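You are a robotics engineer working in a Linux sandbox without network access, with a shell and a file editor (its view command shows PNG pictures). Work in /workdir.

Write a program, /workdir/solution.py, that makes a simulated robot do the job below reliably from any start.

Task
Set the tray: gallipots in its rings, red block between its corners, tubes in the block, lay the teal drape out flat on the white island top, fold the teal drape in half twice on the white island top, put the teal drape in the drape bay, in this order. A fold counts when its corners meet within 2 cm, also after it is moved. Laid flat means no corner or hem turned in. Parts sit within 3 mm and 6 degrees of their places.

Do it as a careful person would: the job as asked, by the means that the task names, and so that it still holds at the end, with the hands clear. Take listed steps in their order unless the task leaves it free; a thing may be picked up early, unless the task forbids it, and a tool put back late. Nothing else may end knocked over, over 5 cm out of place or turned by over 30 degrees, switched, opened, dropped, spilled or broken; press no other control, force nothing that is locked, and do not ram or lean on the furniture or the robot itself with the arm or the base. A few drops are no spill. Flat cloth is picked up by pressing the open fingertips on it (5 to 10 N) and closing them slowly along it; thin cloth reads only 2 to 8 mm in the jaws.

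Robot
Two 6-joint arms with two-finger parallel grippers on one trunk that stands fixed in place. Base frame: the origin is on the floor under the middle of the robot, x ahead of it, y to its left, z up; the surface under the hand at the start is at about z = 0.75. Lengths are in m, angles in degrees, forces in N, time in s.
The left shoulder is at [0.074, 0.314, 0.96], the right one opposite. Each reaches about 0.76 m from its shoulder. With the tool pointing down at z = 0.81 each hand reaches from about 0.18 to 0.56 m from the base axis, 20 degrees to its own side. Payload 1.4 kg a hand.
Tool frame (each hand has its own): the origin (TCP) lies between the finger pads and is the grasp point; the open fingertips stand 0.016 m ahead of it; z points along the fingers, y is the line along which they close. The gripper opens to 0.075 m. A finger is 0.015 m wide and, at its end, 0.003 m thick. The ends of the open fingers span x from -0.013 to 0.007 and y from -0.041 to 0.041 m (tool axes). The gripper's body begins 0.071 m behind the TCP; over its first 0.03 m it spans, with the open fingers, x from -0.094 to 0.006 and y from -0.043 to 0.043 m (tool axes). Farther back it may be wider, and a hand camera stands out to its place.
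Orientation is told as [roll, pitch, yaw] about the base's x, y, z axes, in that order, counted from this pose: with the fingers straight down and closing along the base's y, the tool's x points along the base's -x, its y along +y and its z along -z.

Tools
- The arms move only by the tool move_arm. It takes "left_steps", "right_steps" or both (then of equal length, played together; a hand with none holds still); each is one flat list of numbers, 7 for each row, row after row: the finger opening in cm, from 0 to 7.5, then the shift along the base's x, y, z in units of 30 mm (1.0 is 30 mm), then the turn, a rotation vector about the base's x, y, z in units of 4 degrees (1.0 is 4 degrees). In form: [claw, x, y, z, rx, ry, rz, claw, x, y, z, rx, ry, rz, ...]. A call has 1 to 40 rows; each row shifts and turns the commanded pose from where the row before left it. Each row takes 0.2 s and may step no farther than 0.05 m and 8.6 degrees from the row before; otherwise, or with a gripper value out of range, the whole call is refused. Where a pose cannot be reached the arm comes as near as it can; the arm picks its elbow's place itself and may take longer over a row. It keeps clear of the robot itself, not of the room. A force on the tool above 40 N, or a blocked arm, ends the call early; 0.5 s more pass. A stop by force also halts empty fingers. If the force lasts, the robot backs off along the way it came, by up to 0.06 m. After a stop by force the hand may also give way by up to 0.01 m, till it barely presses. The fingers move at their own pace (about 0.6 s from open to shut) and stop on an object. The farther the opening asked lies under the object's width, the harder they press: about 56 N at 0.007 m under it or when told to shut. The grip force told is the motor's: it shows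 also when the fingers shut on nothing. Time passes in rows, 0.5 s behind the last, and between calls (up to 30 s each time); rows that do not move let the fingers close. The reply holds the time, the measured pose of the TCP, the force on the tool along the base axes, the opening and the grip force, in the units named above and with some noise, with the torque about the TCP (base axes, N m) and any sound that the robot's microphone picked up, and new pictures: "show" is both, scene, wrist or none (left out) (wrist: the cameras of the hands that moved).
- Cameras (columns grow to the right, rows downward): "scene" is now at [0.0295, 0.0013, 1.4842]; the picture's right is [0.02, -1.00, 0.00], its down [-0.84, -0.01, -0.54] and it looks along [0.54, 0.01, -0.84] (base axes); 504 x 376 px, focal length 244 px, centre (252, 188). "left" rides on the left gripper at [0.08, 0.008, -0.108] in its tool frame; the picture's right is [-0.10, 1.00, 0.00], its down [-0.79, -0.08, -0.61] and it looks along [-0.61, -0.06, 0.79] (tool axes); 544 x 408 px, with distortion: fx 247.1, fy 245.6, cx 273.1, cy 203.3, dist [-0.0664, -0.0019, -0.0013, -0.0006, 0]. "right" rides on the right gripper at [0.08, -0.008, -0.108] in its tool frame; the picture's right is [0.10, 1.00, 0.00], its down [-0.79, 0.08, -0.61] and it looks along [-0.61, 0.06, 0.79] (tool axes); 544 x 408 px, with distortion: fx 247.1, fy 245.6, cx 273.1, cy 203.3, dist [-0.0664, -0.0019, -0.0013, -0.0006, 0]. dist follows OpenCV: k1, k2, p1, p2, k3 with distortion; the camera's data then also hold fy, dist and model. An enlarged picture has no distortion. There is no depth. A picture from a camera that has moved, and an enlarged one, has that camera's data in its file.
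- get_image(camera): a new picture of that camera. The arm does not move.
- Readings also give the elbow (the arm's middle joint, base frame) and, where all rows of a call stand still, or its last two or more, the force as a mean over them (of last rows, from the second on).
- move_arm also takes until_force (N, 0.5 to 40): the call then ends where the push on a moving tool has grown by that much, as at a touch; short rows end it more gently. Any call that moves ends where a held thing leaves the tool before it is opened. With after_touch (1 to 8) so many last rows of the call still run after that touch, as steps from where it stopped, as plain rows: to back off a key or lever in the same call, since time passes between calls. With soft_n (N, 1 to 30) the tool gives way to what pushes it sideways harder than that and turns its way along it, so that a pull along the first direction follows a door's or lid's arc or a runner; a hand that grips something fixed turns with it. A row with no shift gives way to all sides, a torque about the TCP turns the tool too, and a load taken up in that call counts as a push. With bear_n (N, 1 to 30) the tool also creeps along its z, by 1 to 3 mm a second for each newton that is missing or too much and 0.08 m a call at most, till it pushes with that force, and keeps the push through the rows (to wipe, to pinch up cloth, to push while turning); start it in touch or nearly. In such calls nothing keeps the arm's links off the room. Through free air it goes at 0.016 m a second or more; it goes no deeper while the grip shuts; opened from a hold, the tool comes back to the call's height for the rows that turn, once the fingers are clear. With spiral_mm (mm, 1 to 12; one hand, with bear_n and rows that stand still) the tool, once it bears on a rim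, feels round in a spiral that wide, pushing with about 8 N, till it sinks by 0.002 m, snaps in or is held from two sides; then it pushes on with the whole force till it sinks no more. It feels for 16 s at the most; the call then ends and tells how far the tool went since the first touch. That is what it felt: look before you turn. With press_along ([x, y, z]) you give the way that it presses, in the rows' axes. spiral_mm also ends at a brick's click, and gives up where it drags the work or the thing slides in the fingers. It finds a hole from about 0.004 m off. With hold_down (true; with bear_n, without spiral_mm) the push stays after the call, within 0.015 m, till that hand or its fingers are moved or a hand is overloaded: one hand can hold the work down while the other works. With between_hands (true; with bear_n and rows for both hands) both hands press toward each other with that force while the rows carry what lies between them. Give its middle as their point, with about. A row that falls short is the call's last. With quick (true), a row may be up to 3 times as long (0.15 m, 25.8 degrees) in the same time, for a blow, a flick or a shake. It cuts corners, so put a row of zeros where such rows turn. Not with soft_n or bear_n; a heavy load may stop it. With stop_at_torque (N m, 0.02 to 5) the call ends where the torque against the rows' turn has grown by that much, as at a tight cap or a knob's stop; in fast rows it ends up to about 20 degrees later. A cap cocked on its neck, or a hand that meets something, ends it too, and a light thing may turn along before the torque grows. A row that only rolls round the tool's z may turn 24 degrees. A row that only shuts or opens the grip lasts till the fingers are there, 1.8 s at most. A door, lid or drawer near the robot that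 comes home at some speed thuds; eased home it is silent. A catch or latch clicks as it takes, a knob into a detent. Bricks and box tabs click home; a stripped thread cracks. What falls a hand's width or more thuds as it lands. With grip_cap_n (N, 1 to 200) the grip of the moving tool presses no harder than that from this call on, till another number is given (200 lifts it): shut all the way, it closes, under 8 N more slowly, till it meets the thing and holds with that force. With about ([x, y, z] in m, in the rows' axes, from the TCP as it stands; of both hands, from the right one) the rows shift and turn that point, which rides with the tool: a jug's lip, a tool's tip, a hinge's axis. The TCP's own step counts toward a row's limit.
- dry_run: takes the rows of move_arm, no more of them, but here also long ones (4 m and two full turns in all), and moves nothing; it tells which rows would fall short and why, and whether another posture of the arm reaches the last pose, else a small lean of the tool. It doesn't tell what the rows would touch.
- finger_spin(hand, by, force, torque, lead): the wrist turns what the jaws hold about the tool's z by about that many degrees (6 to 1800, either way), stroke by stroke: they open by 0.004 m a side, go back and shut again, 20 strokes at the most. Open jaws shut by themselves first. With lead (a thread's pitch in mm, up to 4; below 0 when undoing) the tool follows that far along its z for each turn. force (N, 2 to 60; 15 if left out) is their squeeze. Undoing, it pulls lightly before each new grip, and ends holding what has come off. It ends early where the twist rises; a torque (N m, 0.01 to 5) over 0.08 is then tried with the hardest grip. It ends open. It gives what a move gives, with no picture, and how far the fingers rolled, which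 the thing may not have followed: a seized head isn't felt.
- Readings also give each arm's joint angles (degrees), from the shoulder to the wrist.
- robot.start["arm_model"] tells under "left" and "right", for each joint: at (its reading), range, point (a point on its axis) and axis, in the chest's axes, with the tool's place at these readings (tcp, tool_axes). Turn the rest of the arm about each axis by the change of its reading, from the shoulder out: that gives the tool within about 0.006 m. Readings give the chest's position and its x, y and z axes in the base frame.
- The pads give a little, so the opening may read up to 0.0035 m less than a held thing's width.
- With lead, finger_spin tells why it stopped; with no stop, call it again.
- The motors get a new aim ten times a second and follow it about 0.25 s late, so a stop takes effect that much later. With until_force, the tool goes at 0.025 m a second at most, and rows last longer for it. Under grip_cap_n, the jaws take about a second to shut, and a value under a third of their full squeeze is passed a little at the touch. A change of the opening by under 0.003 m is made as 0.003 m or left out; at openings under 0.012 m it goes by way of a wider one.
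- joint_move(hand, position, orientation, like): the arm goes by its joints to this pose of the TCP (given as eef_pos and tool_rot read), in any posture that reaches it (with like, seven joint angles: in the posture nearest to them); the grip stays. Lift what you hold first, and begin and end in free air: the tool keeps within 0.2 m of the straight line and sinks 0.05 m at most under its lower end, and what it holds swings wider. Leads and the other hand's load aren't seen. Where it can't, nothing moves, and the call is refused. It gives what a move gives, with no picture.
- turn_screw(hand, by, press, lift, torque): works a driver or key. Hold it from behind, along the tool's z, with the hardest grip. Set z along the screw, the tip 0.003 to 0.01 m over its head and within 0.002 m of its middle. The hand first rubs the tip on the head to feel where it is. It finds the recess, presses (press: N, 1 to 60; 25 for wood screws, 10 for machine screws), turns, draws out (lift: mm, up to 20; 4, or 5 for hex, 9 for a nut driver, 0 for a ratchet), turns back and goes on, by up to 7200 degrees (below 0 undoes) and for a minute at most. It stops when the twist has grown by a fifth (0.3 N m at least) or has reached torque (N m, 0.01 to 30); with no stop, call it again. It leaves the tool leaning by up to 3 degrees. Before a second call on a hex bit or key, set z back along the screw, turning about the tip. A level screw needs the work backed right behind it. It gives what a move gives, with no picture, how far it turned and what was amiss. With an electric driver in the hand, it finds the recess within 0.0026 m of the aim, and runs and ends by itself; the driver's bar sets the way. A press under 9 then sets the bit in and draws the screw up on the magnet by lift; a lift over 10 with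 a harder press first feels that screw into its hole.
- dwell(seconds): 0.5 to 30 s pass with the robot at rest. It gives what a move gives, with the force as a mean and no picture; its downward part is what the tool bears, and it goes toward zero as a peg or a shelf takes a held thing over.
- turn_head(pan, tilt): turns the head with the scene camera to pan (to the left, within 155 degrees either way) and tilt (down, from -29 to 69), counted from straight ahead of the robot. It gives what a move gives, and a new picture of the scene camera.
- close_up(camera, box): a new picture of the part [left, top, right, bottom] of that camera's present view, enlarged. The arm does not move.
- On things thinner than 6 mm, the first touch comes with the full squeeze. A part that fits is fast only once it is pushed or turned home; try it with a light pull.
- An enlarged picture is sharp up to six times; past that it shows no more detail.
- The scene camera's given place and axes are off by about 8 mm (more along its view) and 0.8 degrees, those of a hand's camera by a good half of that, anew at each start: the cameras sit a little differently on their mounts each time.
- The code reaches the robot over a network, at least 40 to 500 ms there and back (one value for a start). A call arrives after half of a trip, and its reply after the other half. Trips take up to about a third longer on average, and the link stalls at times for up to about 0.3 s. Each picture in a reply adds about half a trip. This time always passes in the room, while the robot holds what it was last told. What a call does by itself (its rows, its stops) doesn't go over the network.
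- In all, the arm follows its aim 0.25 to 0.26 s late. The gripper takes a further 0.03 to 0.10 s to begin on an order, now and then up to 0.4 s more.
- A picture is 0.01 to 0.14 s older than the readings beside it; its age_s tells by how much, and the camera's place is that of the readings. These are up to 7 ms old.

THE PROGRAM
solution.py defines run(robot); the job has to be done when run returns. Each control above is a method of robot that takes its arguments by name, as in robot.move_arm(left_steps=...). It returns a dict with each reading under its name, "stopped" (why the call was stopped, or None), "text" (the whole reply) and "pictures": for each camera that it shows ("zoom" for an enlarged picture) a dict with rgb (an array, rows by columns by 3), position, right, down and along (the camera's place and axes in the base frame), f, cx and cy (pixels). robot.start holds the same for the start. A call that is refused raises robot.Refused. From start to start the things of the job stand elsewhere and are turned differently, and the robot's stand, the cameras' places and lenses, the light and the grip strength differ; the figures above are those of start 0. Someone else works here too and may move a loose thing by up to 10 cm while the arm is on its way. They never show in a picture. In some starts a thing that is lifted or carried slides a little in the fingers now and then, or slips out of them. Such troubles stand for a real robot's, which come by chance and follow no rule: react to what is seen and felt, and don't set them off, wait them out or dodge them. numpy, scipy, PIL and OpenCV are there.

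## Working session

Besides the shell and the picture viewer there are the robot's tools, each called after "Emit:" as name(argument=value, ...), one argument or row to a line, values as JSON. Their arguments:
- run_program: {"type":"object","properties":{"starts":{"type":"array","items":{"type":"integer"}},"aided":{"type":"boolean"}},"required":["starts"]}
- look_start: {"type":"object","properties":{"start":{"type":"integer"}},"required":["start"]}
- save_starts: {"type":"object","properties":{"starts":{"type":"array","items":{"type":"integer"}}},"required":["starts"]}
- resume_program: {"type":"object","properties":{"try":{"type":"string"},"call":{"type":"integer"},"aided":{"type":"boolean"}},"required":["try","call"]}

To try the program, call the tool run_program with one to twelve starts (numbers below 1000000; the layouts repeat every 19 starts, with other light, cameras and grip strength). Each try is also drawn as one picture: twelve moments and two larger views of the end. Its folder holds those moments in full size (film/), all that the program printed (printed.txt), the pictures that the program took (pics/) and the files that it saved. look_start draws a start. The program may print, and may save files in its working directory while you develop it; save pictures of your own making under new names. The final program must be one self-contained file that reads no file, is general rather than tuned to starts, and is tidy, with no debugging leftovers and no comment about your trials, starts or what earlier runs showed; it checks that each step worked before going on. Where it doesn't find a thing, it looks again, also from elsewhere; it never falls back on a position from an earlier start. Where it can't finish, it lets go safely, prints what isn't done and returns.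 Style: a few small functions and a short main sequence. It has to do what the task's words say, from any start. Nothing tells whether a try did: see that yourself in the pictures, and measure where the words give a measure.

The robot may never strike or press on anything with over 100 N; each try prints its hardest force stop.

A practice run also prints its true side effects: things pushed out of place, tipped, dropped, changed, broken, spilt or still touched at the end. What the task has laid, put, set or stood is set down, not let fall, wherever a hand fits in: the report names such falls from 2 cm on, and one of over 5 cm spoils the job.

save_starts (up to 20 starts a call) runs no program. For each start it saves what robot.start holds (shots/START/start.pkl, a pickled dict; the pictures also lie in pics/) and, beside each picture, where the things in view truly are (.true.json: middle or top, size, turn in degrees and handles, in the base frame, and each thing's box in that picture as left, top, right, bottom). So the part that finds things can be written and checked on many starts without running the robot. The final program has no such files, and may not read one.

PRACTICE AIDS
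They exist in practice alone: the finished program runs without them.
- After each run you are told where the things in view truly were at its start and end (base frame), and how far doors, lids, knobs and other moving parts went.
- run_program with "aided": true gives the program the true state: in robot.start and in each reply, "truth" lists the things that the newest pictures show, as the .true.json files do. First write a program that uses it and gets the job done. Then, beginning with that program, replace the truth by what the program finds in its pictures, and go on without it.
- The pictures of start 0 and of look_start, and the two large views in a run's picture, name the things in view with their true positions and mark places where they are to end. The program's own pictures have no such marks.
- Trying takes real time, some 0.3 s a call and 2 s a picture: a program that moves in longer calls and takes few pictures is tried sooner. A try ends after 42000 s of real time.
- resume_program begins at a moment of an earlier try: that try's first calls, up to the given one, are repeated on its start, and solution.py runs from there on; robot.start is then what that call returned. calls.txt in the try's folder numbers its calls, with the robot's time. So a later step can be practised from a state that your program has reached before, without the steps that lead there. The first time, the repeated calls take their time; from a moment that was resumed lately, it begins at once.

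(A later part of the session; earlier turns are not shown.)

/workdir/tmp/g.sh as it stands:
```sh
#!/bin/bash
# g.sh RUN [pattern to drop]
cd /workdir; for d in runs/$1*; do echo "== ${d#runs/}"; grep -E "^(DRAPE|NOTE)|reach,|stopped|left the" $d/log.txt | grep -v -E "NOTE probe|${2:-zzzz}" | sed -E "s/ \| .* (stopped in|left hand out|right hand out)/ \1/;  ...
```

Emit:
run_program(
  starts=[9,4,11,0,14,10,3,2],
  aided=true,
)

```text
start 9: the program ran to its end; ended at 468 s after 246 calls; force stops 0; side effects: none; picture: runs/065_start9/film.png
truly, at the start (base frame, m): steel gallipot middle [0.295, 0.306, 0.765], turned -78.0 degrees; steel gallipot middle [0.361, 0.283, 0.765], turned -91.0 degrees; red tube block middle [0.435, 0.279, 0.764], turned -99.0 degrees; flushing tube middle [0.529, 0.255, 0.794], turned -75.0 degrees; flushing tube middle [0.571, 0.266, 0.794], turned -75.0 degrees; teal drape middle [0.462, -0.344, 0.756], its own corners [[0.314, -0.248, 0.751], [0.423, -0.584, 0.751], [0.583, -0.43, 0.751], [0.482, -0.108, 0.751]], 48% lying open; white island top top [0.475, -0.265, 0.75], turned -90.0 degrees; drape bay top [0.486, 0.08, 0.754], turned -90.0 degrees; transfer tray middle [0.428, 0.08, 0.76], turned -90.0 degrees; island labels drawer middle [0.36, 0.015, 0.617], slid to 0.0 (shut 0.0, open 0.361); white tube stand middle [0.55, 0.261, 0.763], turned -75.0 degrees
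truly, at the end (base frame, m): steel gallipot middle [0.295, 0.306, 0.765], turned -78.0 degrees; steel gallipot middle [0.361, 0.283, 0.765], turned -91.0 degrees; red tube block middle [0.435, 0.279, 0.764], turned -99.0 degrees; flushing tube middle [0.529, 0.255, 0.794], turned -75.0 degrees; flushing tube middle [0.571, 0.266, 0.794], turned -75.0 degrees; teal drape middle [0.424, -0.189, 0.756], its own corners [[0.324, -0.266, 0.753], [0.325, -0.282, 0.751], [0.341, -0.27, 0.76], [0.322, -0.268, 0.751]], 27% lying open; white island top top [0.475, -0.265, 0.75], turned -90.0 degrees; drape bay top [0.486, 0.08, 0.754], turned -90.0 degrees; island denuding drawer middle [0.36, -0.595, 0.617], slid to 0.0 (shut 0.0, open 0.361)
truly, parts that move: island labels drawer slides from 0 (shut) to 361 (open) mm: 0 at the start, 0 to 0 on the way, 0 at the end; island denuding drawer slides from 0 (shut) to 361 (open) mm: 0 at the start, 0 to 0 on the way, 0 at the end; island tissue drawer slides from 0 (shut) to 361 (open) mm: 0 at the start, 0 to 0 on the way, 0 at the end; island blocks drawer slides from 0 (shut) to 361 (open) mm: 0 at the start, 0 to 0 on the way, 0 at the end; island third cable flap turns from 0 (shut) to 95 (open) degrees: -0 at the start, -0 to -0 on the way, -0 at the end; island fourth cable flap turns from 0 (shut) to 95 (open) degrees: -0 at the start, -0 to -0 on the way, -0 at the end

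start 4: the program ran to its end; ended at 269 s after 154 calls; force stops 1, the hardest at 65 N; side effects: et drape is still touched; picture: runs/065_start4/film.png
truly, at the start (base frame, m): steel gallipot middle [0.306, 0.308, 0.765], turned -158.0 degrees; steel gallipot middle [0.438, 0.328, 0.765], turned -105.0 degrees; red tube block middle [0.497, 0.331, 0.764], turned -91.0 degrees; flushing tube middle [0.553, 0.345, 0.794], turned -90.0 degrees; flushing tube middle [0.597, 0.345, 0.794], turned -90.0 degrees; teal drape middle [0.443, -0.259, 0.756], its own corners [[0.305, -0.148, 0.751], [0.378, -0.493, 0.751], [0.554, -0.357, 0.751], [0.486, -0.026, 0.751]], 47% lying open; white island top top [0.525, -0.215, 0.75], turned -90.0 degrees; drape bay top [0.536, 0.13, 0.754], turned -90.0 degrees; transfer tray middle [0.478, 0.13, 0.76], turned -90.0 degrees; island labels drawer middle [0.41, 0.065, 0.617], slid to 0.0 (shut 0.0, open 0.361); white tube stand middle [0.575, 0.345, 0.763], turned -90.0 degrees
truly, at the end (base frame, m): red tube block middle [0.497, 0.331, 0.764], turned -91.0 degrees; flushing tube middle [0.553, 0.345, 0.794], turned -90.0 degrees; flushing tube middle [0.597, 0.345, 0.794], turned -90.0 degrees; teal drape middle [0.421, -0.185, 0.755], its own corners [[0.603, -0.253, 0.766], [0.31, -0.285, 0.776], [0.309, -0.282, 0.773], [0.607, -0.251, 0.751]], 46% lying open; white island top top [0.525, -0.215, 0.75], turned -90.0 degrees; drape bay top [0.536, 0.13, 0.754], turned -90.0 degrees; island labels drawer middle [0.41, 0.065, 0.617], slid to 0.0 (shut 0.0, open 0.361); transfer tray middle [0.478, 0.13, 0.76], turned -90.0 degrees; island denuding drawer middle [0.41, -0.545, 0.617], slid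 to 0.0 (shut 0.0, open 0.361)
truly, parts that move: island labels drawer slides from 0 (shut) to 361 (open) mm: 0 at the start, 0 to 0 on the way, 0 at the end; island denuding drawer slides from 0 (shut) to 361 (open) mm: 0 at the start, 0 to 0 on the way, 0 at the end; island tissue drawer slides from 0 (shut) to 361 (open) mm: 0 at the start, 0 to 0 on the way, 0 at the end; island blocks drawer slides from 0 (shut) to 361 (open) mm: 0 at the start, 0 to 0 on the way, 0 at the end; island fourth cable flap turns from 0 (shut) to 95 (open) degrees: -0 at the start, -0 to -0 on the way, -0 at the end; island third cable flap turns from 0 (shut) to 95 (open) degrees: -0 at the start, -0 to -0 on the way, -0 at the end

start 11: the program ran to its end; ended at 436 s after 230 calls; force stops 0; side effects: none; picture: runs/065_start11/film.png
truly, at the start (base frame, m): steel gallipot middle [0.26, 0.421, 0.765], turned 161.0 degrees; steel gallipot middle [0.35, 0.411, 0.765], turned -94.0 degrees; red tube block middle [0.465, 0.419, 0.764], turned 109.0 degrees; flushing tube middle [0.581, 0.422, 0.794], turned -111.0 degrees; flushing tube middle [0.623, 0.407, 0.794], turned -111.0 degrees; teal drape middle [0.469, -0.171, 0.756], its own corners [[0.376, -0.021, 0.751], [0.332, -0.371, 0.751], [0.543, -0.3, 0.751], [0.587, 0.035, 0.751]], 47% lying open; white island top top [0.475, -0.115, 0.75], turned -90.0 degrees; drape bay top [0.486, 0.23, 0.754], turned -90.0 degrees; transfer tray middle [0.428, 0.23, 0.76], turned -90.0 degrees; white tube stand middle [0.602, 0.414, 0.763], turned -111.0 degrees; island labels drawer middle [0.36, 0.165, 0.617], slid to 0.0 (shut 0.0, open 0.361)
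truly, at the end (base frame, m): steel gallipot middle [0.26, 0.421, 0.765], turned 161.0 degrees; steel gallipot middle [0.35, 0.411, 0.765], turned -94.0 degrees; red tube block middle [0.465, 0.419, 0.764], turned 109.0 degrees; flushing tube middle [0.581, 0.422, 0.794], turned -111.0 degrees; flushing tube middle [0.623, 0.407, 0.794], turned -111.0 degrees; teal drape middle [0.47, 0.201, 0.764], its own corners [[0.382, 0.116, 0.757], [0.446, 0.075, 0.788], [0.386, 0.168, 0.76], [0.407, 0.106, 0.755]], 25% lying open; white island top top [0.475, -0.115, 0.75], turned -90.0 degrees; drape bay top [0.486, 0.23, 0.754], turned -90.0 degrees; yellow carry incubator lid middle [0.329, -0.855, 0.913], turned to -0.0 degrees (shut 0.0, open 95.0); island denuding drawer middle [0.36, -0.445, 0.617], slid to 0.0 (shut 0.0, open 0.361); yellow carry incubator middle [0.34, -0.855, 0.838], turned 90.0 degrees; yellow carry incubator latch middle [0.447, -0.855, 0.933], turned to 0.0 degrees (shut 0.0, open 90.0); transfer tray middle [0.428, 0.23, 0.76], turned -90.0 degrees
truly, parts that move: island labels drawer slides from 0 (shut) to 361 (open) mm: 0 at the start, 0 to 0 on the way, 0 at the end; island denuding drawer slides from 0 (shut) to 361 (open) mm: 0 at the start, 0 to 0 on the way, 0 at the end; yellow carry incubator lid turns from 0 (shut) to 95 (open) degrees: -0 at the start, -0 to -0 on the way, -0 at the end; yellow carry incubator latch turns from 0 (shut) to 90 (open) degrees: 0 at the start, 0 to 0 on the way, 0 at the end; island tissue drawer slides from 0 (shut) to 361 (open) mm: 0 at the start, 0 to 0 on the way, 0 at the end; island fourth cable flap turns from 0 (shut) to 95 (open) degrees: -0 at the start, -0 to -0 on the way, -0 at the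 end; island blocks drawer slides from 0 (shut) to 361 (open) mm: 0 at the start, 0 to 0 on the way, 0 at the end; island third cable flap turns from 0 (shut) to 95 (open) degrees: -0 at the start, -0 to -0 on the way, -0 at the end

start 0: the program ran to its end; ended at 429 s after 227 calls; force stops 0; side effects: none; picture: runs/065_start0/film.png
truly, at the start (base frame, m): steel gallipot middle [0.287, 0.375, 0.765], turned -32.0 degrees; steel gallipot middle [0.36, 0.375, 0.765], turned -90.0 degrees; red tube block middle [0.425, 0.362, 0.764], turned -100.0 degrees; flushing tube middle [0.519, 0.37, 0.794], turned -107.0 degrees; flushing tube middle [0.561, 0.357, 0.794], turned -107.0 degrees; teal drape middle [0.434, -0.245, 0.756], its own corners [[0.354, -0.088, 0.751], [0.28, -0.433, 0.751], [0.496, -0.38, 0.751], [0.569, -0.05, 0.751]], 48% lying open; white island top top [0.475, -0.165, 0.75], turned -90.0 degrees; drape bay top [0.486, 0.18, 0.754], turned -90.0 degrees; transfer tray middle [0.428, 0.18, 0.76], turned -90.0 degrees; island labels drawer middle [0.36, 0.115, 0.617], slid to 0.0 (shut 0.0, open 0.361); white tube stand middle [0.54, 0.363, 0.763], turned -107.0 degrees
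truly, at the end (base frame, m): steel gallipot middle [0.287, 0.375, 0.765], turned -32.0 degrees; steel gallipot middle [0.36, 0.375, 0.765], turned -90.0 degrees; red tube block middle [0.425, 0.362, 0.764], turned -100.0 degrees; flushing tube middle [0.519, 0.37, 0.794], turned -107.0 degrees; flushing tube middle [0.561, 0.357, 0.794], turned -107.0 degrees; teal drape middle [0.492, 0.175, 0.762], its own corners [[0.395, 0.093, 0.755], [0.407, 0.077, 0.769], [0.392, 0.113, 0.756], [0.421, 0.071, 0.755]], 25% lying open; white island top top [0.475, -0.165, 0.75], turned -90.0 degrees; drape bay top [0.486, 0.18, 0.754], turned -90.0 degrees; island denuding drawer middle [0.36, -0.495, 0.617], slid to 0.0 (shut 0.0, open 0.361); yellow carry incubator lid middle [0.329, -0.905, 0.913], turned to -0.0 degrees (shut 0.0, open 95.0); yellow carry incubator middle [0.34, -0.905, 0.838], turned 90.0 degrees; white tube stand middle [0.54, 0.363, 0.763], turned -107.0 degrees
truly, parts that move: island labels drawer slides from 0 (shut) to 361 (open) mm: 0 at the start, 0 to 0 on the way, 0 at the end; island denuding drawer slides from 0 (shut) to 361 (open) mm: 0 at the start, 0 to 0 on the way, 0 at the end; yellow carry incubator lid turns from 0 (shut) to 95 (open) degrees: -0 at the start, -0 to -0 on the way, -0 at the end; island tissue drawer slides from 0 (shut) to 361 (open) mm: 0 at the start, 0 to 0 on the way, 0 at the end; yellow carry incubator power switch turns from -11 (shut) to 11 (open) degrees: -11 at the start, -11 to -11 on the way, -11 at the end; island blocks drawer slides from 0 (shut) to 361 (open) mm: 0 at the start, 0 to 0 on the way, 0 at the end; island third cable flap turns from 0 (shut) to 95 (open) degrees: -0 at the start, -0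 to -0 on the way, -0 at the end; island fourth cable flap turns from 0 (shut) to 95 (open) degrees: -0 at the start, -0 to -0 on the way, -0 at the end

start 14: the program ran to its end; ended at 329 s after 164 calls; force stops 0; side effects: et drape is still touched; picture: runs/065_start14/film.png
truly, at the start (base frame, m): steel gallipot middle [0.297, 0.261, 0.765], turned -72.0 degrees; steel gallipot middle [0.381, 0.255, 0.765], turned 105.0 degrees; red tube block middle [0.491, 0.275, 0.764], turned -83.0 degrees; flushing tube middle [0.564, 0.294, 0.794], turned -93.0 degrees; flushing tube middle [0.608, 0.292, 0.794], turned -93.0 degrees; teal drape middle [0.379, -0.332, 0.756], its own corners [[0.26, -0.202, 0.751], [0.279, -0.554, 0.751], [0.473, -0.445, 0.751], [0.458, -0.109, 0.751]], 47% lying open; white island top top [0.475, -0.265, 0.75], turned -90.0 degrees; drape bay top [0.486, 0.08, 0.754], turned -90.0 degrees; transfer tray middle [0.428, 0.08, 0.76], turned -90.0 degrees; island labels drawer middle [0.36, 0.015, 0.617], slid to 0.0 (shut 0.0, open 0.361); white tube stand middle [0.586, 0.293, 0.763], turned -93.0 degrees
truly, at the end (base frame, m): steel gallipot middle [0.297, 0.261, 0.765], turned -72.0 degrees; steel gallipot middle [0.381, 0.255, 0.765], turned 105.0 degrees; red tube block middle [0.491, 0.275, 0.764], turned -83.0 degrees; flushing tube middle [0.564, 0.294, 0.794], turned -93.0 degrees; flushing tube middle [0.608, 0.292, 0.794], turned -93.0 degrees; teal drape middle [0.464, -0.211, 0.756], its own corners [[0.616, -0.321, 0.778], [0.355, -0.319, 0.772], [0.342, -0.302, 0.773], [0.652, -0.266, 0.751]], 45% lying open; white island top top [0.475, -0.265, 0.75], turned -90.0 degrees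; drape bay top [0.486, 0.08, 0.754], turned -90.0 degrees; island labels drawer middle [0.36, 0.015, 0.617], slid to 0.0 (shut 0.0, open 0.361); transfer tray middle [0.428, 0.08, 0.76], turned -90.0 degrees; island denuding drawer middle [0.36, -0.595, 0.617], slid to 0.0 (shut 0.0, open 0.361)
truly, parts that move: island labels drawer slides from 0 (shut) to 361 (open) mm: 0 at the start, 0 to 0 on the way, 0 at the end; island denuding drawer slides from 0 (shut) to 361 (open) mm: 0 at the start, 0 to 0 on the way, 0 at the end; island blocks drawer slides from 0 (shut) to 361 (open) mm: 0 at the start, 0 to 0 on the way, 0 at the end; island third cable flap turns from 0 (shut) to 95 (open) degrees: -0 at the start, -0 to -0 on the way, -0 at the end; island fourth cable flap turns from 0 (shut) to 95 (open) degrees: -0 at the start, -0 to -0 on the way, -0 at the end

start 10: the program ran to its end; ended at 485 s after 242 calls; force stops 0; side effects: none; picture: runs/065_start10/film.png
truly, at the start (base frame, m): steel gallipot middle [0.323, 0.312, 0.765], turned 144.0 degrees; steel gallipot middle [0.421, 0.3, 0.765], turned -82.0 degrees; red tube block middle [0.497, 0.337, 0.764], turned -100.0 degrees; flushing tube middle [0.571, 0.342, 0.794], turned -99.0 degrees; flushing tube middle [0.615, 0.335, 0.794], turned -99.0 degrees; teal drape middle [0.485, -0.261, 0.756], its own corners [[0.338, -0.164, 0.751], [0.444, -0.501, 0.751], [0.605, -0.347, 0.751], [0.507, -0.026, 0.751]], 47% lying open; white island top top [0.525, -0.215, 0.75], turned -90.0 degrees; drape bay top [0.536, 0.13, 0.754], turned -90.0 degrees; transfer tray middle [0.478, 0.13, 0.76], turned -90.0 degrees; island labels drawer middle [0.41, 0.065,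 0.617], slid to 0.0 (shut 0.0, open 0.361); white tube stand middle [0.593, 0.339, 0.763], turned -99.0 degrees
truly, at the end (base frame, m): steel gallipot middle [0.323, 0.312, 0.765], turned 144.0 degrees; steel gallipot middle [0.421, 0.3, 0.765], turned -82.0 degrees; red tube block middle [0.497, 0.337, 0.764], turned -100.0 degrees; flushing tube middle [0.571, 0.342, 0.794], turned -99.0 degrees; flushing tube middle [0.615, 0.335, 0.794], turned -99.0 degrees; teal drape middle [0.476, -0.137, 0.755], its own corners [[0.391, -0.234, 0.754], [0.368, -0.231, 0.751], [0.38, -0.212, 0.758], [0.398, -0.23, 0.751]], 27% lying open; white island top top [0.525, -0.215, 0.75], turned -90.0 degrees; drape bay top [0.536, 0.13, 0.754], turned -90.0 degrees; island denuding drawer middle [0.41, -0.545, 0.617], slid to 0.0 (shut 0.0, open 0.361)
truly, parts that move: island labels drawer slides from 0 (shut) to 361 (open) mm: 0 at the start, 0 to 0 on the way, 0 at the end; island denuding drawer slides from 0 (shut) to 361 (open) mm: 0 at the start, 0 to 0 on the way, 0 at the end; island tissue drawer slides from 0 (shut) to 361 (open) mm: 0 at the start, 0 to 0 on the way, 0 at the end; island blocks drawer slides from 0 (shut) to 361 (open) mm: 0 at the start, 0 to 0 on the way, 0 at the end; island third cable flap turns from 0 (shut) to 95 (open) degrees: -0 at the start, -0 to -0 on the way, -0 at the end; island fourth cable flap turns from 0 (shut) to 95 (open) degrees: -0 at the start, -0 to -0 on the way, -0 at the end

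start 3: the program ran to its end; ended at 326 s after 148 calls; force stops 0; side effects: et drape is still touched; picture: runs/065_start3/film.png
truly, at the start (base frame, m): steel gallipot middle [0.314, 0.423, 0.765], turned 122.0 degrees; steel gallipot middle [0.399, 0.449, 0.765], turned -63.0 degrees; red tube block middle [0.531, 0.421, 0.764], turned -99.0 degrees; flushing tube middle [0.629, 0.447, 0.794], turned -86.0 degrees; flushing tube middle [0.673, 0.45, 0.794], turned -86.0 degrees; teal drape middle [0.429, -0.178, 0.756], its own corners [[0.363, -0.015, 0.751], [0.259, -0.352, 0.751], [0.479, -0.318, 0.751], [0.58, 0.004, 0.751]], 47% lying open; white island top top [0.525, -0.115, 0.75], turned -90.0 degrees; drape bay top [0.536, 0.23, 0.754], turned -90.0 degrees; transfer tray middle [0.478, 0.23, 0.76], turned -90.0 degrees; island labels drawer middle [0.41, 0.165, 0.617], slid to 0.0 (shut 0.0, open 0.361)
truly, at the end (base frame, m): red tube block middle [0.531, 0.421, 0.764], turned -99.0 degrees; flushing tube middle [0.629, 0.447, 0.794], turned -86.0 degrees; flushing tube middle [0.673, 0.45, 0.794], turned -86.0 degrees; teal drape middle [0.48, -0.058, 0.753], its own corners [[0.659, -0.152, 0.752], [0.354, -0.085, 0.753], [0.363, -0.165, 0.761], [0.67, -0.123, 0.751]], 48% lying open; white island top top [0.525, -0.115, 0.75], turned -90.0 degrees; drape bay top [0.536, 0.23, 0.754], turned -90.0 degrees; island labels drawer middle [0.41, 0.165, 0.617], slid to 0.0 (shut 0.0, open 0.361); transfer tray middle [0.478, 0.23, 0.76], turned -90.0 degrees; island denuding drawer middle [0.41, -0.445, 0.617], slid to 0.0 (shut 0.0, open 0.361); island tissue drawer middle [0.402, 0.165, 0.428], slid to 0.0 (shut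 0.0, open 0.361)
truly, parts that move: island labels drawer slides from 0 (shut) to 361 (open) mm: 0 at the start, 0 to 0 on the way, 0 at the end; yellow carry incubator lid turns from 0 (shut) to 95 (open) degrees: -0 at the start, -0 to -0 on the way, -0 at the end; island denuding drawer slides from 0 (shut) to 361 (open) mm: 0 at the start, 0 to 0 on the way, 0 at the end; island tissue drawer slides from 0 (shut) to 361 (open) mm: 0 at the start, 0 to 0 on the way, 0 at the end; island blocks drawer slides from 0 (shut) to 361 (open) mm: 0 at the start, 0 to 0 on the way, 0 at the end; yellow carry incubator latch turns from 0 (shut) to 90 (open) degrees: 0 at the start, 0 to 0 on the way, 0 at the end; yellow carry incubator power switch turns from -11 (shut) to 11 (open) degrees: -11 at the start, -11 to -11 on the way, -11 at the end; island fourth cable flap turns from 0 (shut) to 95 (open) degrees: -0 at the start, -0 to -0 on the way, -0 at the end

start 2: the program ran to its end; ended at 487 s after 276 calls; force stops 0; side effects: none; picture: runs/065_start2/film.png
truly, at the start (base frame, m): steel gallipot middle [0.286, 0.352, 0.765], turned -104.0 degrees; steel gallipot middle [0.37, 0.327, 0.765], turned -84.0 degrees; red tube block middle [0.484, 0.326, 0.764], turned -111.0 degrees; flushing tube middle [0.573, 0.314, 0.794], turned -62.0 degrees; flushing tube middle [0.612, 0.335, 0.794], turned -62.0 degrees; teal drape middle [0.353, -0.274, 0.756], its own corners [[0.236, -0.142, 0.751], [0.249, -0.494, 0.751], [0.446, -0.39, 0.751], [0.435, -0.053, 0.751]], 48% lying open; white island top top [0.475, -0.215, 0.75], turned -90.0 degrees; drape bay top [0.486, 0.13, 0.754], turned -90.0 degrees; transfer tray middle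 [0.428, 0.13, 0.76], turned -90.0 degrees; island labels drawer middle [0.36, 0.065, 0.617], slid to 0.0 (shut 0.0, open 0.361); white tube stand middle [0.593, 0.324, 0.763], turned -62.0 degrees
truly, at the end (base frame, m): steel gallipot middle [0.286, 0.352, 0.765], turned -104.0 degrees; steel gallipot middle [0.37, 0.327, 0.765], turned -84.0 degrees; red tube block middle [0.484, 0.326, 0.764], turned -111.0 degrees; flushing tube middle [0.573, 0.314, 0.794], turned -62.0 degrees; flushing tube middle [0.612, 0.335, 0.794], turned -62.0 degrees; teal drape middle [0.481, 0.116, 0.759], its own corners [[0.379, 0.032, 0.756], [0.37, 0.033, 0.755], [0.374, 0.064, 0.76], [0.393, 0.028, 0.755]], 26% lying open; white island top top [0.475, -0.215, 0.75], turned -90.0 degrees; drape bay top [0.486, 0.13, 0.754], turned -90.0 degrees; island denuding drawer middle [0.36, -0.545, 0.617], slid to 0.0 (shut 0.0, open 0.361)
truly, parts that move: island labels drawer slides from 0 (shut) to 361 (open) mm: 0 at the start, 0 to 0 on the way, 0 at the end; island denuding drawer slides from 0 (shut) to 361 (open) mm: 0 at the start, 0 to 0 on the way, 0 at the end; yellow carry incubator lid turns from 0 (shut) to 95 (open) degrees: -0 at the start, -0 to -0 on the way, -0 at the end; island tissue drawer slides from 0 (shut) to 361 (open) mm: 0 at the start, 0 to 0 on the way, 0 at the end; island blocks drawer slides from 0 (shut) to 361 (open) mm: 0 at the start, 0 to 0 on the way, 0 at the end; island fourth cable flap turns from 0 (shut) to 95 (open) degrees: -0 at the start, -0 to -0 on the way, -0 at the end; island third cable flap turns from 0 (shut) to 95 (open) degrees: -0 at the start, -0 to -0 on the way, -0 at the end
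```

```bash
cd /workdir; tmp/g.sh 065 "press|clearance|^DRAPE|closer|touch|free|sides|slide"
```

```text
== 065_start0
scoop left .0023 taken .0279 reach .0303
scoop right .0023 taken .0272 reach .0287
flat -1 350 -8 5 357 0 max 357
scoop right .002 taken .0267 reach .0138
scoop left .002 taken .0283 reach .0204
fold1 -5 -17 18 -1 -2 4 max 25
turned -16 1 18 -2 0 4 max 24
scoop right .0027 taken .0292 reach .0226
layers .0 135
scoop left .002 taken .0282 reach .0106
fold2 -17 -20 3 -3 -1 19 -25 -9 6 max 28
ironed -17 -20 1 13 -5 13 -15 -14 5 max 35
twist .3922 -.1267 .752 -93.6 .4957 -.1133 .752 
twist .474 -.1038 .752 -39.8 .4957 -.0763 .752 
twist .4885 -.0805 .752 -4.1 .4957 -.0763 .752 
twisted -21 16 1 -7 -11 12 -18 18 5 max 32
scoop left .0027 taken .0335 reach .0
bay -26 22 0 -14 6 14 -29 42 1 max 51
== 065_start10
scoop left .0026 taken .0287 reach .0355
scoop right .0021 taken .0257 reach .0306
flat 2 347 2 5 355 0 max 355
scoop right .0023 taken .0265 reach .0144
scoop left .0018 taken .0259 reach .0125
fold1 5 -1 3 3 9 17 max 19
turned -1 -6 3 9 -3 17 max 19
scoop right .0029 taken .0302 reach .0221
layers .0 129
scoop left .0026 taken .032 reach .0142
fold2 1 -7 5 -2 -25 0 -25 -14 12 max 31
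ironed 4 -7 3 -1 -30 0 -20 -17 7 max 30
twist .4116 -.1681 .752 -87.2 .4921 -.1718 .752 
twist .4626 -.1666 .752 -33.3 .4921 -.1348 .752 
twist .4679 -.146 .752 -7.3 .4921 -.1348 .752 
twist .472 -.1423 .752 -3.0 .4921 -.1348 .752 
twist .4739 -.1414 .752 -1.6 .4921 -.1348 .752 
twist .4751 -.1412 .752 -1.5 .4921 -.1348 .752 
twist .4757 -.141 .752 -1.1 .4921 -.1348 .752 
twist .4758 -.1408 .752 -1.2 .4921 -.1348 .752 
FAILED Failed 'the folded drape could not be brought beside its bay' 'run' 1732 'run' 1753 'cloth_chain' 1750 '<lambda>' 1748 'turn_packet' 1587 
== 065_start11
scoop left .0026 taken .0287 reach .0327
scoop right .0019 taken .0266 reach .0302
flat 6 349 0 11 356 0 max 356
scoop right .0024 taken .0278 reach .0146
scoop left .0017 taken .0256 reach .0157
fold1 20 -23 0 -14 5 3 max 30
turned -17 -25 0 0 13 4 max 30
scoop right .0038 taken .032 reach .0221
layers .0 129
scoop left .0018 taken .0274 reach .0098
fold2 -12 -23 1 8 4 13 -37 -20 10 max 51
ironed -12 -25 0 47 19 7 -38 -24 5 max 95
twist .4112 -.0786 .752 -95.9 .4927 -.0666 .752 
twist .4684 -.0673 .752 -42.7 .4927 -.0296 .752 
twist .4835 -.0327 .752 -6.4 .4927 -.0296 .752 
twisted -26 12 0 25 -43 9 -23 38 6 max 94
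scoop left .003 taken .0351 reach .0
bay -25 10 2 39 -31 33 -21 62 5 max 114
== 065_start14
scoop left .0022 taken .0288 reach .0343
scoop right .0022 taken .0264 reach .031
flat -25 323 0 4 356 0 max 356
scoop right .0022 taken .0258 reach .014
scoop left .0022 taken .0289 reach .0163
fold1 43 -49 29 0 33 21 max 71
turned -37 -54 27 32 5 20 max 70
scoop right .0032 taken .0305 reach .0246
layers .0 127
#132 move_arm t=286.1 left hand out of reach row 6 row 6: the arm would meet the other arm; short by .021 m and 3.0 degrees 
#133 move_arm t=287.6 left hand out of reach row 1 row 1: the arm would meet the other arm; short by .034 m and 5.0 degrees 
#135 move_arm t=290.5 left hand out of reach row 1 row 1: the arm would meet the other arm; short by .006 m and 1.0 degrees 
scoop left .0 taken .0302 reach .0158
#141 move_arm t=298.4 left hand out of reach row 5 row 5: the arm would meet the other arm; short by .006 m and 1.0 degrees 
#142 move_arm t=299.4 left hand out of reach row 1 row 1: the arm would meet the other arm; short by .033 m and 5.0 degrees 
#144 move_arm t=302.1 left hand out of reach row 1 row 1: the arm would meet the other arm; short by .008 m and 1.0 degrees 
scoop left .0 taken .034 reach .0153
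#151 move_arm t=312.3 left hand out of reach row 1 row 1: the arm would meet the other arm; short by .009 m and 2.0 degrees 
#153 move_arm t=314.7 left hand out of reach row 1 row 1: the arm would meet the other arm; short by .006 m and 1.0 degrees 
scoop left .0 taken .0361 reach .0141
#159 move_arm t=322.9 left hand out of reach row 6 row 6: the arm would meet the other arm; short by .022 m and 3.0 degrees 
#160 move_arm t=323.9 left hand out of reach row 1 row 1: the arm would meet the other arm; short by .024 m and 3.0 degrees 
#162 move_arm t=326.3 left hand out of reach row 1 row 1: the arm would meet the other arm; short by .008 m and 1.0 degrees 
scoop left .0 taken .0392 reach .0089
FAILED Failed "the drape's hem could not be picked up" 'run' 1732 'run' 1753 'cloth_chain' 1750 '<lambda>' 1748 'fold_again' 1528 'scoop' 1285 
== 065_start2
scoop left .0023 taken .0296 reach .0308
scoop right .0022 taken .0268 reach .0323
flat -3 353 0 1 356 0 max 356
scoop right .0023 taken .0262 reach .0144
scoop left .002 taken .0259 reach .013
fold1 3 0 3 -5 2 16 max 16
turned -1 -6 3 0 6 16 max 17
scoop right .002 taken .0279 reach .0233
layers 1.0 136
scoop right .0023 taken .0384 reach .0209
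layers .0 154
#163 move_arm t=296.6 left hand out of reach row 5 row 5: the arm would meet the other arm; short by .016 m and 2.0 degrees 
#165 move_arm t=298.8 left hand out of reach row 4 row 4: the arm would meet the other arm; short by .007 m and 1.0 degrees 
#167 move_arm t=301.2 left hand out of reach row 5 row 5: the arm would meet the other arm; short by .016 m and 2.0 degrees 
#168 move_arm t=302.6 left hand out of reach row 1 row 1: the arm would meet the other arm; short by .042 m and 6.0 degrees 
scoop left .0 taken .03 reach .0134
scoop left .0018 taken .0304 reach .0104
fold2 -5 -13 1 4 -17 0 -28 -13 7 max 33
ironed -3 -13 0 5 -21 0 -21 -19 5 max 28
twist .3939 -.1989 .752 -89.4 .4982 -.1645 .752 
twist .4644 -.1651 .752 -44.2 .4982 -.1275 .752 
twist .4819 -.136 .752 -6.7 .4982 -.1275 .752 
twist .4849 -.1342 .752 -2.4 .4982 -.1275 .752 
twisted -14 3 1 -23 -4 0 -23 23 4 max 32
scoop left .0029 taken .0355 reach .0
bay -14 4 1 -23 5 0 -19 36 5 max 41
== 065_start3
scoop left .0025 taken .0267 reach .0285
scoop right .0015 taken .027 reach .0292
flat -26 336 0 -28 356 0 max 357
scoop right .0021 taken .0245 reach .0145
scoop left .0019 taken .0261 reach .0166
fold1 28 -17 6 -79 20 3 max 81
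turned -12 -32 1 17 82 2 max 83
scoop right .0017 taken .0307 reach .0238
layers .0 137
FAILED Slipped "the drape's hem was not where it had been seen" 'run' 1732 'run' 1753 'cloth_chain' 1750 '<lambda>' 1748 'fold_again' 1528 'scoop' 1261 'look_at_hem' 1253
== 065_start4
scoop left .0025 taken .0283 reach .0305
scoop right .0027 taken .0278 reach .0315
flat -20 339 -2 -13 355 0 max 355
scoop right .0021 taken .0261 reach .0139
scoop left .0021 taken .0268 reach .0166
fold1 1 -13 18 5 7 5 max 22
turned -12 -1 18 7 -3 6 max 21
scoop right .0021 taken .0303 reach .0239
layers 1.0 120
scoop right .0025 taken .0386 reach .0239
layers .0 138
#147 move_arm t=258.0 stopped in row 3 left hand : the force on the tool passed its limit at 65 N the readings are from after the stop 
#148 move_arm t=258.8 left hand out of reach row 1 row 1: the arm would meet the other arm; short by .008 m and 1.0 degrees stops so far: 1 the hardest at 65 N
scoop left .0002 taken .0285 reach .0066
FAILED Failed "the drape is out of the left arm's reach" 'run' 1732 'run' 1753 'cloth_chain' 1750 '<lambda>' 1748 'fold_again' 1528 'scoop' 1264 'ease' 1238 
== 065_start9
scoop left .0027 taken .0295 reach .0313
scoop right .0021 taken .0256 reach .0311
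flat -4 336 12 -1 357 1 max 357
scoop right .0021 taken .0261 reach .0131
scoop left .0017 taken .0285 reach .0131
fold1 -8 -1 2 -8 8 15 max 18
turned -2 7 2 7 8 15 max 18
scoop right .0034 taken .0321 reach .023
layers .0 124
#131 move_arm t=254.3 stopped in row 4 left hand : the held thing left the tool
scoop left .0 taken .0293 reach .0134
#137 move_arm t=261.0 left hand out of reach row 7 row 7: the arm would meet the other arm; short by .016 m and 2.0 degrees 
#138 move_arm t=262.4 left hand out of reach row 1 row 1: the arm would meet the other arm; short by .03 m and 4.0 degrees 
scoop left .0034 taken .0327 reach .013
fold2 -1 2 2 13 2 0 3 23 10 max 25
ironed -1 2 2 15 1 0 8 22 9 max 25
twist .4083 -.2359 .752 -84.1 .4474 -.2181 .752 
twist .4323 -.2162 .752 -32.8 .4474 -.1811 .752 
twist .4325 -.1961 .752 -3.7 .4474 -.1811 .752 
twist .4356 -.1961 .752 -.1 .4474 -.1811 .752 
twist .4355 -.1965 .752 .0 .4474 -.1811 .752 
twist .4343 -.1946 .752 -.7 .4474 -.1811 .752 
twist .4356 -.1957 .752 .0 .4474 -.1811 .752 
FAILED Failed 'the folded drape could not be brought beside its bay' 'run' 1732 'run' 1753 'cloth_chain' 1750 '<lambda>' 1748 'turn_packet' 1587 
```

```bash
cd /workdir && cat tmp/vm.py; for s in 0 2 3 4 9 10 11 14; do echo -n "$s: "; grep DUMP runs/065_start$s/log.txt | awk '{printf "%s %s, ",$2,$5}'; echo; done; tmp/g.sh 065_start3 "press|clearance|twist"; tmp/g.sh 065_start11 "press|clearance|twist" | head -32
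```

```text
# vm.py cols scale run:n run:n ... (n may be 'z' for all scene zooms after call 24, 'last')
exec(open('/workdir/tmp/dev.py').read())
cols,sc=int(sys.argv[1]),float(sys.argv[2]); ims=[]
for a in sys.argv[3:]:
    run,ns=a.split(':'); run=glob.glob(f'/workdir/runs/{run.replace("_","_start")}')[0].split('/')[-1]
    for n in ns.split(','):
        V=views(run)
        if n=='z': L=[k for k in V if k>24 and lv(run,k).d['side'] is None and lv(run,k).lens[0,0]>300]
        elif n=='w': L=[k for k in V if k>24 and lv(run,k).d['side']]
        elif n[0]=='-': L=[V[int(n)]]
        else: L=[int(n)]
        for k in L:
            im=cv2.resize(bgr(lv(run,k)),None,fx=sc,fy=sc,interpolation=cv2.INTER_AREA); cv2.putText(im,f'{a.split(":")[0]}#{k}',(3,12),0,0.42,(0,0,255)); ims.append(im)
tile(ims,cols)
0: cal 21, flat 64, fold1 103, turned 119, fold2 167, ironed 182, twisted 202, bay 227, 
2: cal 21, flat 65, fold1 104, turned 120, fold2 205, ironed 221, twisted 251, bay 276, 
3: cal 25, flat 68, fold1 107, turned 123, 
4: cal 21, flat 57, fold1 96, turned 110, 
9: cal 21, flat 57, fold1 96, turned 112, fold2 165, ironed 180, 
10: cal 21, flat 62, fold1 101, turned 117, fold2 160, ironed 176, 
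11: cal 21, flat 62, fold1 101, turned 117, fold2 165, ironed 183, twisted 203, bay 230, 
14: cal 21, flat 62, fold1 101, turned 117, 
== 065_start3
slide .3012 -.3146 .7672 .0381 0. 0. .0357 -.0002 -.0004 
slide .3012 -.3146 .7672 .0381 0. 0. .0385 -.0002 -0. 
scoop left .0025 taken .0267 reach .0285
scoop right .0015 taken .027 reach .0292
touch left -.0005 -.0015 .0011 roll -1.0 lean -1.0
touch right -.001 -.0009 .0013 roll -.0 lean .0
DRAPE 316 56 757 314 -271 754 724 -257 751 697 99 751 .767 .98 
sides 336. 405. 354. 410. 
DRAPE 287 60 751 313 -276 751 724 -257 751 696 99 751 .763 1.0 
flat -26 336 0 -28 356 0 max 357
scoop right .0021 taken .0245 reach .0145
scoop left .0019 taken .0261 reach .0166
free right 4. -17. -40. 4. 
free left 32. 10. -22. -1. 
closer .0119
free right 9. 2. -31. 6. 
free left 6. 3. -15. 1. 
closer .013
free right 2. 0. -29. 6. 
free left 6. 2. -10. 3. 
closer .0143
touch left .0054 -.0013 .0011 roll -7.0 lean 15.0
touch right .0034 -.005 .0001 roll -12.0 lean -.0
DRAPE 483 58 766 496 -273 753 535 -290 751 512 66 751 .774 .49 
sides 360. 191. 339. 212. 
DRAPE 543 50 757 454 -271 754 533 -291 751 515 67 751 .773 .5 
fold1 28 -17 6 -79 20 3 max 81
sides 195. 336. 215. 356. 
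DRAPE 666 -146 752 345 -90 753 328 -172 751 678 -114 751 .772 .5 
turned -12 -32 1 17 82 2 max 83
scoop right .0017 taken .0307 reach .0238
layers .0 137
DRAPE 659 -152 752 352 -88 767 373 -158 797 670 -123 751 .807 .47 
FAILED Slipped "the drape's hem was not where it had been seen" 'run' 1732 'run' 1753 'cloth_chain' 1750 '<lambda>' 1748 'fold_again' 1528 'scoop' 1261 'look_at_hem' 1253
== 065_start11
scoop left .0026 taken .0287 reach .0327
scoop right .0019 taken .0266 reach .0302
touch left .0014 -.0009 .0005 roll -.0 lean -.0
touch right .0005 -.0002 .001 roll -.0 lean -.0
DRAPE 276 61 759 292 -274 765 640 -338 751 688 15 751 .776 .93 
slide .5885 -.2844 .7658 .0393 -.0059 0. .0444 -.0071 .0008 
sides 348. 409. 355. 410. 
DRAPE 287 36 751 281 -313 751 687 -337 751 698 19 751 .761 .99 
flat 6 349 0 11 356 0 max 356
scoop right .0024 taken .0278 reach .0146
scoop left .0017 taken .0256 reach .0157
free right -8. -24. -8. -2. 
free left 29. 13. 5. -7. 
closer .0189
free right 4. -1. -4. -3. 
free left -1. 5. 4. -2. 
closer .0243
free right 2. -0. -3. -3. 
free left 1. 0. 6. -1. 
closer .0249
touch left .0031 -.0013 -.0006 roll -6.0 lean 15.0
touch right .0022 -.0011 -.0014 roll -12.0 lean -.0
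DRAPE 443 -3 766 418 -322 766 448 -345 751 471 9 751 .783 .5 
sides 359. 203. 336. 212. 
DRAPE 494 -13 751 435 -341 754 449 -346 751 474 10 751 .768 .51 
fold1 20 -23 0 -14 5 3 max 30
sides 204. 337. 215. 357. 
DRAPE 628 -148 751 292 -160 755 292 -173 751 645 -123 751 .766 .51 
turned -17 -25 0 0 13 4 max 30
scoop right .0038 taken .032 reach .0221
layers .0 129
```

```bash
cd /workdir && python3 tmp/vm.py 4 0.9 065_0:64,103 065_2:65,104 065_3:68,107 065_4:57,96 065_9:57,96 065_10:62,101 065_11:62,101 065_14:62,101
```

```text
(no output)
```

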